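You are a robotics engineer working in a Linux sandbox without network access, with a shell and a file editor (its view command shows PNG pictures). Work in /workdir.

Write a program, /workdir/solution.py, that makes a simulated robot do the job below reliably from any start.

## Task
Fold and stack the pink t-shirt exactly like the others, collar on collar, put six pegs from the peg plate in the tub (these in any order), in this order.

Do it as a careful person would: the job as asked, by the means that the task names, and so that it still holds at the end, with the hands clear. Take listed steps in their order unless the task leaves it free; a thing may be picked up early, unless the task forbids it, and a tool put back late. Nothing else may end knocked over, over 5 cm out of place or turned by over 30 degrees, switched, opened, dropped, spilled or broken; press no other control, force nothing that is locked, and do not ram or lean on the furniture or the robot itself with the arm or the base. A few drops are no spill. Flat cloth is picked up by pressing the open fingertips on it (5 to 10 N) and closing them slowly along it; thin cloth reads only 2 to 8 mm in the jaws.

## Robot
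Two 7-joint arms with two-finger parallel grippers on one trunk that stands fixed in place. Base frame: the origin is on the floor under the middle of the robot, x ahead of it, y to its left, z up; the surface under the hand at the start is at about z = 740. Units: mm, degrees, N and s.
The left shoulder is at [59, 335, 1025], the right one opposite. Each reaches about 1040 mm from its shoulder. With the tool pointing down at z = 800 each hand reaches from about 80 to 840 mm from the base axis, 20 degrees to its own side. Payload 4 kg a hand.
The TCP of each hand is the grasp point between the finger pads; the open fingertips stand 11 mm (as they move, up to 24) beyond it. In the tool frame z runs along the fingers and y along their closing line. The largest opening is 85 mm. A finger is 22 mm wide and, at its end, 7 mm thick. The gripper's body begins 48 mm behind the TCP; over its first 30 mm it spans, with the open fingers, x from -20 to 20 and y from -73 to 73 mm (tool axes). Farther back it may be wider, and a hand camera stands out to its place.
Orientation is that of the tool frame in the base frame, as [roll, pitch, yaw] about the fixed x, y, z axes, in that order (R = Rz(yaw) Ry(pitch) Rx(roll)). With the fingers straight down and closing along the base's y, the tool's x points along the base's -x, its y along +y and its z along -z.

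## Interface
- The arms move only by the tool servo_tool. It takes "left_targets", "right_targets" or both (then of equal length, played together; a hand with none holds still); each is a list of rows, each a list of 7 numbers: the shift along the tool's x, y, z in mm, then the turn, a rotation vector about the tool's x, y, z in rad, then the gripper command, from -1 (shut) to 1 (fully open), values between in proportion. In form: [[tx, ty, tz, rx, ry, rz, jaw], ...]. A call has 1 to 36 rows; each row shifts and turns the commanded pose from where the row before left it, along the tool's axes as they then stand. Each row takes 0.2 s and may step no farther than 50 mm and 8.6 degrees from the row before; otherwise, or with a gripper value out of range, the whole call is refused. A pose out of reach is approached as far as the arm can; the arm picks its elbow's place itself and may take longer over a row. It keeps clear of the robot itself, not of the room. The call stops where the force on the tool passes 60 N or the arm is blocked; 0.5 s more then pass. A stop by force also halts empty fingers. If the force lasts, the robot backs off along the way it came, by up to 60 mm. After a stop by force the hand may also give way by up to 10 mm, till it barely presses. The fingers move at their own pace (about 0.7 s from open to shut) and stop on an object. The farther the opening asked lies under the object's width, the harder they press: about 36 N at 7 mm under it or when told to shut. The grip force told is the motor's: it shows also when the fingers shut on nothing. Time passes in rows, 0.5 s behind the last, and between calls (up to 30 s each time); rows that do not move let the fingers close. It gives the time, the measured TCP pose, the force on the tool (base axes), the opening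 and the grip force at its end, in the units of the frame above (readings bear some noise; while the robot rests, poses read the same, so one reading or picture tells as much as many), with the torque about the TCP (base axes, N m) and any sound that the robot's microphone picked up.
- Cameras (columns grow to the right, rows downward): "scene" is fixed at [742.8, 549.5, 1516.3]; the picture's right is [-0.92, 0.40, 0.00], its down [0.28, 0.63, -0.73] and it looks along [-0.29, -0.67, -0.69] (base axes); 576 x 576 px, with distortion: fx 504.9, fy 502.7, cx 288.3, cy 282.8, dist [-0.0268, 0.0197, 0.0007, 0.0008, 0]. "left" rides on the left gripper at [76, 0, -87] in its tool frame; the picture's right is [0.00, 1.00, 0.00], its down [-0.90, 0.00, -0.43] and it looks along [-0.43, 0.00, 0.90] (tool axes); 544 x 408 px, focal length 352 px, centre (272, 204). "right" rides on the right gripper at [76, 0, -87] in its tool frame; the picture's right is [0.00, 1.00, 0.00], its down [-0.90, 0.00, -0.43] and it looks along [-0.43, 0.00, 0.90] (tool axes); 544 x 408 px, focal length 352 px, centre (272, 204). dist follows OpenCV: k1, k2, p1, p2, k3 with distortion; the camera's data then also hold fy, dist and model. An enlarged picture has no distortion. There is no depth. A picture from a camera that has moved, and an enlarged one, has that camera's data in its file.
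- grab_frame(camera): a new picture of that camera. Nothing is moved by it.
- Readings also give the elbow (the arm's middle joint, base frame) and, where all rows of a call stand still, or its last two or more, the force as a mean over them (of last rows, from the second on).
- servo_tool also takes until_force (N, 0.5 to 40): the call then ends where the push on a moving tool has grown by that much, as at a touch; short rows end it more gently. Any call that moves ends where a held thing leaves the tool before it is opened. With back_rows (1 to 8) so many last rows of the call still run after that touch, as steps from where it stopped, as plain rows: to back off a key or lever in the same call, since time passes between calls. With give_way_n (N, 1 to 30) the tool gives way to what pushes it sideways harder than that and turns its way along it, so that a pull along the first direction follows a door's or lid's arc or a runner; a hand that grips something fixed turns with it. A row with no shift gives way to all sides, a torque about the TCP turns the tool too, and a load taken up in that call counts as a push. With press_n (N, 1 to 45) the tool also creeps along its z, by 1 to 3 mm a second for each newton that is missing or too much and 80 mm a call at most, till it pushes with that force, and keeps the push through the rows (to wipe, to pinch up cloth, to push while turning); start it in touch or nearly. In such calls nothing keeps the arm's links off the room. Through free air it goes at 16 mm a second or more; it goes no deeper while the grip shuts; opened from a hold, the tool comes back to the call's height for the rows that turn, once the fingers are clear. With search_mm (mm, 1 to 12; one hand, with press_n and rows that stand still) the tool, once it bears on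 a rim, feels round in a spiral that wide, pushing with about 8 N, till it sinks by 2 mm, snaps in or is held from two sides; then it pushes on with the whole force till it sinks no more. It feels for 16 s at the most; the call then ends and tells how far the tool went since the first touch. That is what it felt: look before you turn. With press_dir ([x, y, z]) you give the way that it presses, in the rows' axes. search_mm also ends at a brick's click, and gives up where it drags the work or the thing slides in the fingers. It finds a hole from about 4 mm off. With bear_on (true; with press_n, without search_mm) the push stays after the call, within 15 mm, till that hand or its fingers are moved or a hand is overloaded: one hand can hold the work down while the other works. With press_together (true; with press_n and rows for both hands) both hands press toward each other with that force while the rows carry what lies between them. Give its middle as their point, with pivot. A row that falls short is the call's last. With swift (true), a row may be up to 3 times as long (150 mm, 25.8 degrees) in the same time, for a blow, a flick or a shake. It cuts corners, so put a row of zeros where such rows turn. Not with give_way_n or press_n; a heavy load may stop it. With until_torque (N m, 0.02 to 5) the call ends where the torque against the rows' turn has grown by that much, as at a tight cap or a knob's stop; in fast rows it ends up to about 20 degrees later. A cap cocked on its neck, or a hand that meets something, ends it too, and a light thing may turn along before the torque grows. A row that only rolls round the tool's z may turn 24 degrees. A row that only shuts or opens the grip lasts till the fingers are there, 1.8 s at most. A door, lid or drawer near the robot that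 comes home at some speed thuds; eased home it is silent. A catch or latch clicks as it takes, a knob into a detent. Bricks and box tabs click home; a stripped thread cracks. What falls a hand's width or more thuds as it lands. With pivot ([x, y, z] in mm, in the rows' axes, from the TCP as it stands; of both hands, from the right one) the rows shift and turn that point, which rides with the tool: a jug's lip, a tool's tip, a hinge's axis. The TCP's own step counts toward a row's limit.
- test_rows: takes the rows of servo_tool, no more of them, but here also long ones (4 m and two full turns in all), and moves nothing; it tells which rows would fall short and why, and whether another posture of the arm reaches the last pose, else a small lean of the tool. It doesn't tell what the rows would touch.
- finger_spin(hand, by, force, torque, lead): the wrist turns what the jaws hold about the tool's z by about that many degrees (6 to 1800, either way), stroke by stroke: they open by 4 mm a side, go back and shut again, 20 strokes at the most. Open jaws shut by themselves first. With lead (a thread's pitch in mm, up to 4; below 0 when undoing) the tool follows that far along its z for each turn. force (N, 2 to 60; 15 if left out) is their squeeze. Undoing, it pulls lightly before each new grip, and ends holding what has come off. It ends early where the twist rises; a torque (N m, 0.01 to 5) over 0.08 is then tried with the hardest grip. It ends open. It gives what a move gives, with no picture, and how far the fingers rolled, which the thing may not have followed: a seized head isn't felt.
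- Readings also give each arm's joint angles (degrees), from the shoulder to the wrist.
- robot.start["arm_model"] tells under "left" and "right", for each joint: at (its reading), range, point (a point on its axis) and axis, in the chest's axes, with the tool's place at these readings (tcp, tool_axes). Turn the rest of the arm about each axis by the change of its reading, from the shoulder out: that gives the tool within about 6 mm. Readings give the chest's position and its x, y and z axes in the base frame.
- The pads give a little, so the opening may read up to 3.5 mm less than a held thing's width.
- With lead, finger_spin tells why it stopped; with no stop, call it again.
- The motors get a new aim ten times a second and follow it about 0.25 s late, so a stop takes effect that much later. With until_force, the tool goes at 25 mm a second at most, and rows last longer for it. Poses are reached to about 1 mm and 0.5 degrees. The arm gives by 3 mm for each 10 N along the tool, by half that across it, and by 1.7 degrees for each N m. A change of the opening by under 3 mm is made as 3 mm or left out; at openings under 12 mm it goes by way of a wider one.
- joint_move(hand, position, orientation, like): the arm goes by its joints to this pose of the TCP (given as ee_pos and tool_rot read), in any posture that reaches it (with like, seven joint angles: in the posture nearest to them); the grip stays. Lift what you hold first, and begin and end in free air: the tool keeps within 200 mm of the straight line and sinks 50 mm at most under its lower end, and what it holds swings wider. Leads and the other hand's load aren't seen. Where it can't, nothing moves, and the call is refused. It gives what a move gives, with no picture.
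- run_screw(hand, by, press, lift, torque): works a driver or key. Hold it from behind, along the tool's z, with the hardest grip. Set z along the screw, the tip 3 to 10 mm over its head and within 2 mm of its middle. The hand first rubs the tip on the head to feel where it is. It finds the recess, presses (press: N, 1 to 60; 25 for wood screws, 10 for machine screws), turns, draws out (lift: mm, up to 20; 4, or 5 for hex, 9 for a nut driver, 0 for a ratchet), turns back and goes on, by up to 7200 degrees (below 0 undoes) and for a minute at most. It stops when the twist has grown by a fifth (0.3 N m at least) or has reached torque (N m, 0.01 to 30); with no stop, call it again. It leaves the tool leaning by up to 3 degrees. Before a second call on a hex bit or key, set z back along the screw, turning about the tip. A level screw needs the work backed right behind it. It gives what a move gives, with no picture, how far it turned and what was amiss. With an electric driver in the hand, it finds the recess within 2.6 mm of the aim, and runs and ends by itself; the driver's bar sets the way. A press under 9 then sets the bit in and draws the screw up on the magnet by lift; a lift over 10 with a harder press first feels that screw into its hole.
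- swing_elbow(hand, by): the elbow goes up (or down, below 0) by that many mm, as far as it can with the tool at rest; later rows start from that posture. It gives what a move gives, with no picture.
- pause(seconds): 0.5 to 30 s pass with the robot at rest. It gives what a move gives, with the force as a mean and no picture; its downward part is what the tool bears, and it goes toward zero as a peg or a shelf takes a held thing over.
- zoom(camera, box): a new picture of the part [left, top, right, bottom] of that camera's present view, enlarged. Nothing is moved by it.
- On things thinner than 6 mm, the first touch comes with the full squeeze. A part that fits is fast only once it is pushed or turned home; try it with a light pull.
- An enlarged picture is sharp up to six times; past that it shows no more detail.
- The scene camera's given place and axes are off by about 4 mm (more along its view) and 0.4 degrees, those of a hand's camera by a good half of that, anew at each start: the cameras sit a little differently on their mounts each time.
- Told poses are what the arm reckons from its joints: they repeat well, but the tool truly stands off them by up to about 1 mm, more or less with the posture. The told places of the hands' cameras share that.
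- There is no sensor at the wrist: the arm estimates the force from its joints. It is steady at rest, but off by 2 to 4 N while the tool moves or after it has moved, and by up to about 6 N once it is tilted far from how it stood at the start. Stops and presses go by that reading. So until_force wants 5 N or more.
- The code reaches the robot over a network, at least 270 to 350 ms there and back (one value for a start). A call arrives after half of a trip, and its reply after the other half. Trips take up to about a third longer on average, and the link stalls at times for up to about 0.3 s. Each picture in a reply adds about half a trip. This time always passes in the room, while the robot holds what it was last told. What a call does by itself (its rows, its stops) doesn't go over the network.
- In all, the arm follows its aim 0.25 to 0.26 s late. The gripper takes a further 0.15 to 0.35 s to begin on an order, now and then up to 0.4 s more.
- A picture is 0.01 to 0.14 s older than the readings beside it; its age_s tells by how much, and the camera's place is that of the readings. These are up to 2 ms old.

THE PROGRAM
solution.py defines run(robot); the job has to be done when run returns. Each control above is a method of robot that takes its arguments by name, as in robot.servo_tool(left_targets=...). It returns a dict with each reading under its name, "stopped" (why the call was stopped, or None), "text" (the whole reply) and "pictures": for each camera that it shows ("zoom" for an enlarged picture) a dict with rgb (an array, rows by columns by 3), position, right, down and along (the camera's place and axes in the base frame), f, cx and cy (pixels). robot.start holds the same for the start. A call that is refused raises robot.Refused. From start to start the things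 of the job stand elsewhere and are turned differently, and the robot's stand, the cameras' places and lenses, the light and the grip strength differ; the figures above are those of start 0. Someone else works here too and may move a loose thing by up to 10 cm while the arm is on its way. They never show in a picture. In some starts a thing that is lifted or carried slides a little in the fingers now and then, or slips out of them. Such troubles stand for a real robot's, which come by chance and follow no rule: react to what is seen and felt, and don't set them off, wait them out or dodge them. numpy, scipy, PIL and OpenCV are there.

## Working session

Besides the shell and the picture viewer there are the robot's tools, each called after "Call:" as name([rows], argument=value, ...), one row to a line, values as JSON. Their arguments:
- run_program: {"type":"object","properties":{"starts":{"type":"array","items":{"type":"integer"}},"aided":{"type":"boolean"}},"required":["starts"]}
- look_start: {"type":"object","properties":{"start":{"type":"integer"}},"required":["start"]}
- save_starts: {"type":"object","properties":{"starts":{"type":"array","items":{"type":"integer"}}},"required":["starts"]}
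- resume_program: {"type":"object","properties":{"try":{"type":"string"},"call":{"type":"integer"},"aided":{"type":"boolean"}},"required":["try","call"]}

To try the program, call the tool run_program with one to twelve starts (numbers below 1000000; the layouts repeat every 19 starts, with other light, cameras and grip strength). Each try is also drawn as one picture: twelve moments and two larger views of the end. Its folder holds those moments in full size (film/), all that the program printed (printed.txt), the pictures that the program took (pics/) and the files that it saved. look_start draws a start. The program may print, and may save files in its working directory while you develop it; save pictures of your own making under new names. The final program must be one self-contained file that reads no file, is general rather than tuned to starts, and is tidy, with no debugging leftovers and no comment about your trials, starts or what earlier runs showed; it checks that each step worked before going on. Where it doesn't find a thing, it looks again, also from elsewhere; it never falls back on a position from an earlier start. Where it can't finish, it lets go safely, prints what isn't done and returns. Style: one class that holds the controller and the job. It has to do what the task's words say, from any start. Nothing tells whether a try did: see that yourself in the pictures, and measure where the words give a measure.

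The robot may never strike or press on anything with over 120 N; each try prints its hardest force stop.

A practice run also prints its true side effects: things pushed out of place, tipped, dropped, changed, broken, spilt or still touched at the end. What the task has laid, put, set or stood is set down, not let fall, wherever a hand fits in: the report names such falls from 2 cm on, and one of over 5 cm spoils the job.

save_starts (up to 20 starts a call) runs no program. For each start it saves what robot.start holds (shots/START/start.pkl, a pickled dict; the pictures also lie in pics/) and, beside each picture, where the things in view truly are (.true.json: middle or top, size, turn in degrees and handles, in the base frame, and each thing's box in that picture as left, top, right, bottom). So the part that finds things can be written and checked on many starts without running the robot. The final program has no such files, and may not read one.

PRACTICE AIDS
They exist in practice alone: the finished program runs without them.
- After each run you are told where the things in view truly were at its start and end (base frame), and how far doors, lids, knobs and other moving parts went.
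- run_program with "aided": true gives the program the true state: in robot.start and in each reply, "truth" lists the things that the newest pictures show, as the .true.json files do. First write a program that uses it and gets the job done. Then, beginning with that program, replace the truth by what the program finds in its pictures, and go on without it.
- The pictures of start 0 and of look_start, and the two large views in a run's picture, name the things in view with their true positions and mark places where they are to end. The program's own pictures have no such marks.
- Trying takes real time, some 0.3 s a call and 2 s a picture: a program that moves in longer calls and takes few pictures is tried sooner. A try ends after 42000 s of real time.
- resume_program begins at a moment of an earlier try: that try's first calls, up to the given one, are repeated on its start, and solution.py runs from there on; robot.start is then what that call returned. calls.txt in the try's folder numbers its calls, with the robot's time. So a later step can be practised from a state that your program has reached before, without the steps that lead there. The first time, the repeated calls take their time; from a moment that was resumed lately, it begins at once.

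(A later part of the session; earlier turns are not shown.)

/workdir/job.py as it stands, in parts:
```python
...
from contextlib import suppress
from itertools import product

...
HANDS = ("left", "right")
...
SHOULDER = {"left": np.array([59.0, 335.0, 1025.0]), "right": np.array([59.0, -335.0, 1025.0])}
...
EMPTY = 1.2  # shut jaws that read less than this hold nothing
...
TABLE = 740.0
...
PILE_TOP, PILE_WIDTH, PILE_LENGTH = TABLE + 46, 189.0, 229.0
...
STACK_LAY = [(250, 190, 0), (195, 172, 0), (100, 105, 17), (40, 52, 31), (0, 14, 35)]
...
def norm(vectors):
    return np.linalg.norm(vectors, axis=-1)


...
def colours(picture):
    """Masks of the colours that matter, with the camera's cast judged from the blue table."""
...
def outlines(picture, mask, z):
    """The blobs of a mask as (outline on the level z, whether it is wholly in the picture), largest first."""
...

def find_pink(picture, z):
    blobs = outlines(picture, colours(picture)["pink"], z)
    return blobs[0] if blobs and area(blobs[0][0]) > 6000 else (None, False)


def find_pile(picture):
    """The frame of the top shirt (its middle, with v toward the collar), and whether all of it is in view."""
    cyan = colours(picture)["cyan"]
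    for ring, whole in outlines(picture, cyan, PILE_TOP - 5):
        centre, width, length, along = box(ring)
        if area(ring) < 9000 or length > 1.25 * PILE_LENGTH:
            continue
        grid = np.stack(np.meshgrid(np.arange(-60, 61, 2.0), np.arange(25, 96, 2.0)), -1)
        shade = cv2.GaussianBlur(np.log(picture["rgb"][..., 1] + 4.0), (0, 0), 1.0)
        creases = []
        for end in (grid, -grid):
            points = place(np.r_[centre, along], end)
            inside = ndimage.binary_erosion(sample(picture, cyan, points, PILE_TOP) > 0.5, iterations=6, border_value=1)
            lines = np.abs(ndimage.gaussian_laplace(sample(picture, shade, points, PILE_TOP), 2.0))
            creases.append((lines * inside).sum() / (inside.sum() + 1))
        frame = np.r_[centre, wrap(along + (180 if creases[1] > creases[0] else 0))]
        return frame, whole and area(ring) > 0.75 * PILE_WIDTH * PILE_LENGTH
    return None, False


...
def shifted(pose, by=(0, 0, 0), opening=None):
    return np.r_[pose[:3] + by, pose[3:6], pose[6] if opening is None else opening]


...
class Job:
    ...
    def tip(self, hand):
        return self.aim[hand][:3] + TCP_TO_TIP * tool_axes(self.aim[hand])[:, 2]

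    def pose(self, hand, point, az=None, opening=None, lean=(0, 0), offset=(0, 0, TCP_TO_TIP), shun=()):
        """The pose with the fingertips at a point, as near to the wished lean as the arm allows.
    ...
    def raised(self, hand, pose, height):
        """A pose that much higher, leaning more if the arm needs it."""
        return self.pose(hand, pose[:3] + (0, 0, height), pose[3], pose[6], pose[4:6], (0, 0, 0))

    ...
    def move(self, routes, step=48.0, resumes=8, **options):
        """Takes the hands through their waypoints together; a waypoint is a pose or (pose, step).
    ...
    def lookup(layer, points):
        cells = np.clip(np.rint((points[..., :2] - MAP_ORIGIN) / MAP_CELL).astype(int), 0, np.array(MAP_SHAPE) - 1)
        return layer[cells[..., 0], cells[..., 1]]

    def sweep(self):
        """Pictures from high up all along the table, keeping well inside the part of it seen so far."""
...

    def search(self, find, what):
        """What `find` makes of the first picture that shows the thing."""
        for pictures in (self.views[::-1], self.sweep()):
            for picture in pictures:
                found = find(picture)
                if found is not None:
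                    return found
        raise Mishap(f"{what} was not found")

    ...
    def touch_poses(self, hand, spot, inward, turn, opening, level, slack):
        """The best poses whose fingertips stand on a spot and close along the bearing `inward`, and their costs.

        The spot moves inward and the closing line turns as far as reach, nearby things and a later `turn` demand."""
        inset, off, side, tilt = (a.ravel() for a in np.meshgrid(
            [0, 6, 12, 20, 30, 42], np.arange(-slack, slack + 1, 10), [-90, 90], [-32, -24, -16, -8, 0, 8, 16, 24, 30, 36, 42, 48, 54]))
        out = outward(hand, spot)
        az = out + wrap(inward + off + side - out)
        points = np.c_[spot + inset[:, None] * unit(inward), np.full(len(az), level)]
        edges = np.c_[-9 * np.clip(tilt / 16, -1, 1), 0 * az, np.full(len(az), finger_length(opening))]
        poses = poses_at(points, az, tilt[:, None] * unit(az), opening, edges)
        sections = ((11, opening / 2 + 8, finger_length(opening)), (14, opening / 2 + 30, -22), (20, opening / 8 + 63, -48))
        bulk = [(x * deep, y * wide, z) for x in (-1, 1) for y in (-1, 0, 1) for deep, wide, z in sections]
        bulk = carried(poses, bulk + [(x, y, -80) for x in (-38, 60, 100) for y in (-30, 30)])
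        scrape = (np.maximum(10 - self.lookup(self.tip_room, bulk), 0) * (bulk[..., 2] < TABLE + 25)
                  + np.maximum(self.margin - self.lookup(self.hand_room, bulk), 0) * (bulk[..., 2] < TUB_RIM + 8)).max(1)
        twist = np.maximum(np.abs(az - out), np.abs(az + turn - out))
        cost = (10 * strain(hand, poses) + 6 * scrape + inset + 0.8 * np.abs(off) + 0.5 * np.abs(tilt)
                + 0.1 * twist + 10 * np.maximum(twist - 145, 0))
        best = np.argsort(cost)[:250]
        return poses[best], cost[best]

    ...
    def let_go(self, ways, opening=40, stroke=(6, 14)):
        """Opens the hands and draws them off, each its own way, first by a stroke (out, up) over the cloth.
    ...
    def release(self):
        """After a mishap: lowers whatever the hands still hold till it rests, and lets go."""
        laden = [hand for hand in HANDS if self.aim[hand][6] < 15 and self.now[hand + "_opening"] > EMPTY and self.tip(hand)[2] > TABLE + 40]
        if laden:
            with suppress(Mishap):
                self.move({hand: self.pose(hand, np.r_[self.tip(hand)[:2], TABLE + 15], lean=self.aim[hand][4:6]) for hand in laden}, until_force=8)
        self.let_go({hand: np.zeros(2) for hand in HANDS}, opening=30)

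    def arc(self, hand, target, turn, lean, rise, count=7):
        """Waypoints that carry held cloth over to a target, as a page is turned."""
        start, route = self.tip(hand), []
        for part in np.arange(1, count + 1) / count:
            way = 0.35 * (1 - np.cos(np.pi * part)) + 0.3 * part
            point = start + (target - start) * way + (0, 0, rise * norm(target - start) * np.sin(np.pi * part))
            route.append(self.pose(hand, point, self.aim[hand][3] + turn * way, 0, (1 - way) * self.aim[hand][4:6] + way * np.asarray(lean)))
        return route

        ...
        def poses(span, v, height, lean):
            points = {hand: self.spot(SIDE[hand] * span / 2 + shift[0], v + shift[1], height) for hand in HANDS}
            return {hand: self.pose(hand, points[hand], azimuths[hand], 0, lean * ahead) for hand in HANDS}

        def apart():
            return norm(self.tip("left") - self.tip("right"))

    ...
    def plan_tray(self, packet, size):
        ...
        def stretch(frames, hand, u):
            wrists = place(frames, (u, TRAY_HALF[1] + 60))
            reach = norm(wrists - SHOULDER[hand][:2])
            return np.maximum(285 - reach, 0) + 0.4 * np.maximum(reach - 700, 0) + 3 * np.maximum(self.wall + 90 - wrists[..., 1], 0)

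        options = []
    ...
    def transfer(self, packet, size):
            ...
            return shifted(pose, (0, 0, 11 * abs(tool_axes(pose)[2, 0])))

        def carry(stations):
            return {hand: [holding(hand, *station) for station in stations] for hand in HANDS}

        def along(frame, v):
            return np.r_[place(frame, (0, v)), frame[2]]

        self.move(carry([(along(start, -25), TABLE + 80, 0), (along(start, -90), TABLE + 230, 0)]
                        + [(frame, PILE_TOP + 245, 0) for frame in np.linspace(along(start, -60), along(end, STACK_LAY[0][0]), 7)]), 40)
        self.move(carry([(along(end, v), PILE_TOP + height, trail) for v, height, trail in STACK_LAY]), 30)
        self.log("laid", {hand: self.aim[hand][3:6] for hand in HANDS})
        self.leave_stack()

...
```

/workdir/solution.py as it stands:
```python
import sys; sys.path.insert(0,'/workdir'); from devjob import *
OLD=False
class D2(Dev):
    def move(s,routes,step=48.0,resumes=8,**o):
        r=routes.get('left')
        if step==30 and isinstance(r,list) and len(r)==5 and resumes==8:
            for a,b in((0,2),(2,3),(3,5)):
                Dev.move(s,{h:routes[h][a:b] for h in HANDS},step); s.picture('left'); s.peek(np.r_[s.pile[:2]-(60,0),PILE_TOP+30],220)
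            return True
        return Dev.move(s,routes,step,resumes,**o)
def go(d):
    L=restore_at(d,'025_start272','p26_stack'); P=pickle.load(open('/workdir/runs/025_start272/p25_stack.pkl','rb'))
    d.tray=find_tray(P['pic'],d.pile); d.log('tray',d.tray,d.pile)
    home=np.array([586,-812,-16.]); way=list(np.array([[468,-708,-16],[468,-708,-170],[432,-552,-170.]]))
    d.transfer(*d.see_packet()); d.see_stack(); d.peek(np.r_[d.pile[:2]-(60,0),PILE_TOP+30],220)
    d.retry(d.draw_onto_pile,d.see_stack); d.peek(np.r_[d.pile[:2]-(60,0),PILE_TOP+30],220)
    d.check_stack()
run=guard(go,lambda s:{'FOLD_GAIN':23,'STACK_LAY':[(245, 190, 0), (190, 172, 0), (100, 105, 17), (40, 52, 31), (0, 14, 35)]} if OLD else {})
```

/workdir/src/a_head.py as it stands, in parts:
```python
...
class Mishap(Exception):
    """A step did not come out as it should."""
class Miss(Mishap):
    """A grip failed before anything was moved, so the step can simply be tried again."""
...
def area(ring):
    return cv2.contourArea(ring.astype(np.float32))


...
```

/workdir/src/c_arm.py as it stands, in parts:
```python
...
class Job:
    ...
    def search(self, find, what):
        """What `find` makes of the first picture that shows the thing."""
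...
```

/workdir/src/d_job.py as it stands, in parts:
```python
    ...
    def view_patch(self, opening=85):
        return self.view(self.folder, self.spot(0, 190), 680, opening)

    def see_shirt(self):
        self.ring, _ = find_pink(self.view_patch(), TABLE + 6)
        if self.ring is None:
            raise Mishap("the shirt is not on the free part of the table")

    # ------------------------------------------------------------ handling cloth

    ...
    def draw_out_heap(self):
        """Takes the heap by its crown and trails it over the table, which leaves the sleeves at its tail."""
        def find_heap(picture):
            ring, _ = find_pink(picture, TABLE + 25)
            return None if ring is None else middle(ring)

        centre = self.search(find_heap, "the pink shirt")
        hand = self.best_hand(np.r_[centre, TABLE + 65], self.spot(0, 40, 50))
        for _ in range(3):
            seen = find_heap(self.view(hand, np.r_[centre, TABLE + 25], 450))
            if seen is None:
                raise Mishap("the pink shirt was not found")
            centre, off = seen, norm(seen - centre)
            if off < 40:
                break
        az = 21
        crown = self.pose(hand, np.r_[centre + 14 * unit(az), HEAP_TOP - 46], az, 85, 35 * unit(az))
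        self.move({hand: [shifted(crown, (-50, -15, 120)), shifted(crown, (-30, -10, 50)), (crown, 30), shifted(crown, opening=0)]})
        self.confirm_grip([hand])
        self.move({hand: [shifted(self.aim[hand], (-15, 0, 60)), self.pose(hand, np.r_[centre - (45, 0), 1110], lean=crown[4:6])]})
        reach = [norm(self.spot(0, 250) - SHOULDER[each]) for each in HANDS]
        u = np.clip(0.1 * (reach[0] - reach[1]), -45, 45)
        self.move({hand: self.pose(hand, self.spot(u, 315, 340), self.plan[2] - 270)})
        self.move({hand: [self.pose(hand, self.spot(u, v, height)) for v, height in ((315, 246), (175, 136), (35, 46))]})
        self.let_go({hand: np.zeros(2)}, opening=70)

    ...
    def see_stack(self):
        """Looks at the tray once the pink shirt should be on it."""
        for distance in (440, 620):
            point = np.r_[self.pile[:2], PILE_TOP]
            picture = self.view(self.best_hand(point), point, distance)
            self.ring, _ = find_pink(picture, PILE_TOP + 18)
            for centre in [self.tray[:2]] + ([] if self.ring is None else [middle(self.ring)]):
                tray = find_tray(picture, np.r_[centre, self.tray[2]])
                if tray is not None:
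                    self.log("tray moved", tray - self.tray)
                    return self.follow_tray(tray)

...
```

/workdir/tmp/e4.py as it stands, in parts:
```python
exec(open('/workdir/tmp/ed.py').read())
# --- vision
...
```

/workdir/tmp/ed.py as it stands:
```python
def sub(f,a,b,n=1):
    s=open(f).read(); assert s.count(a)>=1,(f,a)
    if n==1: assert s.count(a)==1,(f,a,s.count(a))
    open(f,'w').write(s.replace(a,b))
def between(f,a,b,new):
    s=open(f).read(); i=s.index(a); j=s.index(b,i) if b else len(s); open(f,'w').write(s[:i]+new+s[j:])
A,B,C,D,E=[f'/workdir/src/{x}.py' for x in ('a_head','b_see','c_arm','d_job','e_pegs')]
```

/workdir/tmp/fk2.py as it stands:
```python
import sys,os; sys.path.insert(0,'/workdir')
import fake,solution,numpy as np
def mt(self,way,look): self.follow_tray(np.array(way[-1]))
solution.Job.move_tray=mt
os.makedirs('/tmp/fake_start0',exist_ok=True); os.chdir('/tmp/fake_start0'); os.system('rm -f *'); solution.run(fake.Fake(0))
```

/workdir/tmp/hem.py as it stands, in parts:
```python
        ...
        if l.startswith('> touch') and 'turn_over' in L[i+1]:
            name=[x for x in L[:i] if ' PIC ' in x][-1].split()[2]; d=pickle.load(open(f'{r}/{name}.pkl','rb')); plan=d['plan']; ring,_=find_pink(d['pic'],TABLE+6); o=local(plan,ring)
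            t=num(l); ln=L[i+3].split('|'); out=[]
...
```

```bash
cd /workdir && python3 - <<'EOF'
exec(open('tmp/ed.py').read())
between(B,'def find_pink(picture, z):','def find_pile(','''def find_pink(picture, z):
    """The pink shirt's outline on the level z, or None."""
    blobs = outlines(picture, colours(picture)["pink"], z)
    return blobs[0][0] if blobs and area(blobs[0][0]) > 6000 else None


''')
between(D,'    def see_shirt(self):','    # ------------------------------------------------------------ handling cloth','''    def see_shirt(self):
        self.views = [self.view_patch()]
        self.ring = self.search(lambda picture: find_pink(picture, TABLE + 6), "the pink shirt")

''')
sub(D,'ring, _ = find_pink(picture, TABLE + 25)','ring = find_pink(picture, TABLE + 25)')
sub(D,'self.ring, _ = find_pink(picture, PILE_TOP + 18)','self.ring = find_pink(picture, PILE_TOP + 18)')
sub(D,'''                raise Mishap("the pink shirt was not found")
            centre, off''','''                raise Miss("the pink shirt is not where it was")
            centre, off''')
EOF
grep -n "self.views" src/*.py; awk 'length($0)>130 {print FILENAME": "FNR": "$0}' src/*.py
```

```text
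src/c_arm.py:91:        self.views = []
src/c_arm.py:238:        self.views.append(picture)
src/c_arm.py:272:        for pictures in (self.views[::-1], self.sweep()):
src/d_job.py:10:        self.chart(self.views.pop())
src/d_job.py:22:            self.views.append(self.view(self.best_hand(point), point, 440))
src/d_job.py:23:            found, whole = find_pile(self.views[-1])
src/d_job.py:26:            tray = find_tray(self.views[-1], found) if whole and norm(found[:2] - guess[:2]) < 50 else None
src/d_job.py:31:                self.views.clear()
src/d_job.py:59:        self.views = [self.view_patch()]
src/d_job.py:221:        self.retry(self.draw_out_heap, self.views.clear)
src/e_pegs.py:9:            self.views.clear()
src/e_pegs.py:92:            self.views.clear()
src/a_head.py: 25: HAND_BALLS = np.array([(80, 0, -90, 28), (0, 0, -80, 42), (0, 0, -180, 50), (0, 0, -310, 60), (0, 42, -45, 24), (0, -42, -45, 24)])
src/b_see.py: 115:         inside, around = (sample(picture, green - blue / 2, place(frame, shape * scale)[None], level) for scale in (0.6, (1 + 10 / width, 1.2)))
src/c_arm.py: 214:             self.move({each: self.raised(each, self.aim[each], np.clip(920 - self.aim[each][2], 0, 200)) for each in HANDS}, resumes=0)
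src/d_job.py: 69:             [0, 6, 12, 20, 30, 42], np.arange(-slack, slack + 1, 10), [-90, 90], [-32, -24, -16, -8, 0, 8, 16, 24, 30, 36, 42, 48, 54]))
src/d_job.py: 92:         touch = {hand: options[best] for hand, options, best in zip(grips, poses, np.unravel_index(np.argmin(total), total.shape))}
src/d_job.py: 95:         if not self.move({hand: shifted(pose, (0, 0, 30 if level > TABLE else 22)) for hand, pose in touch.items()}, until_force=20):
src/d_job.py: 134:         laden = [hand for hand in HANDS if self.aim[hand][6] < 15 and self.now[hand + "_opening"] > EMPTY and self.tip(hand)[2] > TABLE + 40]
src/d_job.py: 137:                 self.move({hand: self.pose(hand, np.r_[self.tip(hand)[:2], TABLE + 15], lean=self.aim[hand][4:6]) for hand in laden}, until_force=8)
src/d_job.py: 146:             route.append(self.pose(hand, point, self.aim[hand][3] + turn * way, 0, (1 - way) * self.aim[hand][4:6] + way * np.asarray(lean)))
src/d_job.py: 165:         self.move({hand: [shifted(self.aim[hand], (0, 0, 60)), pose] for hand, pose in poses(min(apart(), widest), *way[0]).items()})
src/d_job.py: 192:         self.move({hand: [shifted(crown, (-50, -15, 120)), shifted(crown, (-30, -10, 50)), (crown, 30), shifted(crown, opening=0)]})
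src/d_job.py: 194:         self.move({hand: [shifted(self.aim[hand], (-15, 0, 60)), self.pose(hand, np.r_[centre - (45, 0), 1110], lean=crown[4:6])]})
src/d_job.py: 349:             return 4 * np.maximum(20 - self.lookup(room, rims).min(-1), 0) + 0.7 * np.maximum(self.front - 25 - rims[..., 0].min(-1), 0)
src/d_job.py: 354:             return np.maximum(285 - reach, 0) + 0.4 * np.maximum(reach - 700, 0) + 3 * np.maximum(self.wall + 90 - wrists[..., 1], 0)
src/d_job.py: 475:                         + [(frame, PILE_TOP + 245, 0) for frame in np.linspace(along(start, -60), along(end, STACK_LAY[0][0]), 7)]), 40)
```

```bash
cd /workdir && python3 - <<'EOF'
exec(open('tmp/ed.py').read())
sub(A,'from itertools import product','from itertools import chain, product')
between(C,'    def search(self, find, what):',None,'''    def search(self, find, what, pictures=None):
        """What `find` makes of the first picture that shows the thing; if none at hand does, new ones are taken."""
        for picture in chain(pictures or self.views[::-1], self.sweep()):
            found = find(picture)
            if found is not None:
                return found
        raise Mishap(f"{what} was not found")

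''')
sub(D,'''        self.views = [self.view_patch()]
        self.ring = self.search(lambda picture: find_pink(picture, TABLE + 6), "the pink shirt")
''','''        self.ring = self.search(lambda picture: find_pink(picture, TABLE + 6), "the pink shirt", [self.view_patch()])
''')
sub(A,'''(0, 0, -310, 60), (0, 42''','''(0, 0, -310, 60),
                       (0, 42''')
sub(B,'''[None], level) for scale in (0.6''','''[None], level)
                          for scale in (0.6''')
sub(C,'''            self.move({each: self.raised(each, self.aim[each], np.clip(920 - self.aim[each][2], 0, 200)) for each in HANDS}, resumes=0)
''','''            self.move({each: self.raised(each, aim, np.clip(920 - aim[2], 0, 200)) for each, aim in self.aim.items()}, resumes=0)
''')
sub(D,'''        inset, off, side, tilt = (a.ravel() for a in np.meshgrid(
            [0, 6, 12, 20, 30, 42], np.arange(-slack, slack + 1, 10), [-90, 90], [-32, -24, -16, -8, 0, 8, 16, 24, 30, 36, 42, 48, 54]))
''','''        insets, offs, tilts = [0, 6, 12, 20, 30, 42], np.arange(-slack, slack + 1, 10), np.r_[-32:25:8, 30:55:6]
        inset, off, side, tilt = (a.ravel() for a in np.meshgrid(insets, offs, [-90, 90], tilts))
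''')
sub(D,'''        touch = {hand: options[best] for hand, options, best in zip(grips, poses, np.unravel_index(np.argmin(total), total.shape))}
''','''        best = np.unravel_index(np.argmin(total), total.shape)
        touch = {hand: options[index] for hand, options, index in zip(grips, poses, best)}
''')
sub(D,'''        if not self.move({hand: shifted(pose, (0, 0, 30 if level > TABLE else 22)) for hand, pose in touch.items()}, until_force=20):
''','''        above = (0, 0, 30 if level > TABLE else 22)
        if not self.move({hand: shifted(pose, above) for hand, pose in touch.items()}, until_force=20):
''')
between(D,'        laden = [hand for hand in HANDS if','        self.let_go({hand: np.zeros(2) for hand in HANDS}, opening=30)','''        down = {hand: self.pose(hand, np.r_[self.tip(hand)[:2], TABLE + 15], lean=aim[4:6]) for hand, aim in self.aim.items()
                if aim[6] < 15 and self.now[hand + "_opening"] > EMPTY and self.tip(hand)[2] > TABLE + 40}
        if down:
            with suppress(Mishap):
                self.move(down, until_force=8)
''')
sub(D,'''        start, route = self.tip(hand), []
''','''        start, aim, route = self.tip(hand), self.aim[hand], []
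''')
sub(D,'self.aim[hand][3] + turn * way, 0, (1 - way) * self.aim[hand][4:6] + way * np.asarray(lean)))','aim[3] + turn * way, 0, (1 - way) * aim[4:6] + way * lean))')
sub(D,'''        self.move({hand: [shifted(self.aim[hand], (0, 0, 60)), pose] for hand, pose in poses(min(apart(), widest), *way[0]).items()})
''','''        lifted = poses(min(apart(), widest), *way[0])
        self.move({hand: [shifted(self.aim[hand], (0, 0, 60)), lifted[hand]] for hand in HANDS})
''')
sub(D,'''        self.move({hand: [shifted(crown, (-50, -15, 120)), shifted(crown, (-30, -10, 50)), (crown, 30), shifted(crown, opening=0)]})
''','''        approach = [shifted(crown, (-50, -15, 120)), shifted(crown, (-30, -10, 50))]
        self.move({hand: [*approach, (crown, 30), shifted(crown, opening=0)]})
''')
sub(D,'''        self.move({hand: [shifted(self.aim[hand], (-15, 0, 60)), self.pose(hand, np.r_[centre - (45, 0), 1110], lean=crown[4:6])]})
''','''        lifted = self.pose(hand, np.r_[centre - (45, 0), TABLE + 370], lean=crown[4:6])
        self.move({hand: [shifted(self.aim[hand], (-15, 0, 60)), lifted]})
''')
sub(D,'''            return 4 * np.maximum(20 - self.lookup(room, rims).min(-1), 0) + 0.7 * np.maximum(self.front - 25 - rims[..., 0].min(-1), 0)
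''','''            gap, jut = self.lookup(room, rims).min(-1), self.front - rims[..., 0].min(-1)
            return 4 * np.maximum(20 - gap, 0) + 0.7 * np.maximum(jut - 25, 0)
''')
sub(D,'''            reach = norm(wrists - SHOULDER[hand][:2])
            return np.maximum(285 - reach, 0) + 0.4 * np.maximum(reach - 700, 0) + 3 * np.maximum(self.wall + 90 - wrists[..., 1], 0)
''','''            reach, to_wall = norm(wrists - SHOULDER[hand][:2]), wrists[..., 1] - self.wall
            return np.maximum(285 - reach, 0) + 0.4 * np.maximum(reach - 700, 0) + 3 * np.maximum(90 - to_wall, 0)
''')
sub(D,'''        self.move(carry([(along(start, -25), TABLE + 80, 0), (along(start, -90), TABLE + 230, 0)]
                        + [(frame, PILE_TOP + 245, 0) for frame in np.linspace(along(start, -60), along(end, STACK_LAY[0][0]), 7)]), 40)
''','''        lift = [(along(start, -25), TABLE + 80, 0), (along(start, -90), TABLE + 230, 0)]
        across = np.linspace(along(start, -60), along(end, STACK_LAY[0][0]), 7)
        self.move(carry(lift + [(frame, PILE_TOP + 245, 0) for frame in across]), 40)
''')
EOF
sed -i 's/ring,_=find_pink/ring=find_pink/g' tmp/skew.py tmp/hem.py
python3 -c "
import numpy as np; print(np.r_[-32:25:8, 30:55:6])"
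python3 mk.py && python3 tmp/fk2.py; grep -E "transfer|laid|stacked|Error|spread|fit" /tmp/fake_start0/log.txt | grep -E "^>|Error" | cut -c1-150; awk 'length($0)>130' job.py | wc -l; python3 fake.py 6 | tail -4;  grep -E "Error|> spread|spread_by.lay_with_ " /tmp/fake_start6/log.txt | cut -c1-170 | head -8
```

```text
[-32 -24 -16  -8   0   8  16  24  30  36  42  48  54]
Not done: folding and stacking the pink shirt (the shirt is not on the pile)
Not done: putting the pegs in the tub (some still lie outside the tub)
> spread 400 [0.00 0.00 0.00] [0.00 0.00 0.00]
> spread 284 [0.00 0.00 0.00] [0.00 0.00 0.00]
> fit [-4 -0.62 -3] 5 5 7
> transfer [[58 95] [-67 95]] turn 8
> laid {l[-88 -6 -53] r[-88 -35 -1.11]}
0
Not done: folding and stacking the pink shirt (the tray would not move)
Not done: putting the pegs in the tub (some still lie outside the tub)
6 402
 31    3 t 60.4 se spread_by.lay_with_  |l 640 -339 1172 F 0 0 0 o8.0 J -16 0 0 16 |r 671 -536 1181 F 0 0 0 o8.0 J 30 0 0 -30 
 32    3 t 63.4 se spread_by.lay_with_  |l 625 -238 1176 F 0 0 0 o8.0 J -16 0 0 16 |r 686 -641 1181 F 0 0 0 o8.0 J 30 0 0 -30 
> spread 400 [0.00 0.00 0.00] [0.00 0.00 0.00]
 33    3 t 67.6 se spread_by.lay_with_  |l 346 -340 778 F 0 0 0 o8.0 J -16 0 0 16 |r 388 -628 778 F 0 0 0 o8.0 J 30 0 0 -30 
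> spread 284 [0.00 0.00 0.00] [0.00 0.00 0.00]
```

```bash
cd /workdir && cp -r src tmp/src028; grep -c "/workdir" solution.py
```

```text
0
```

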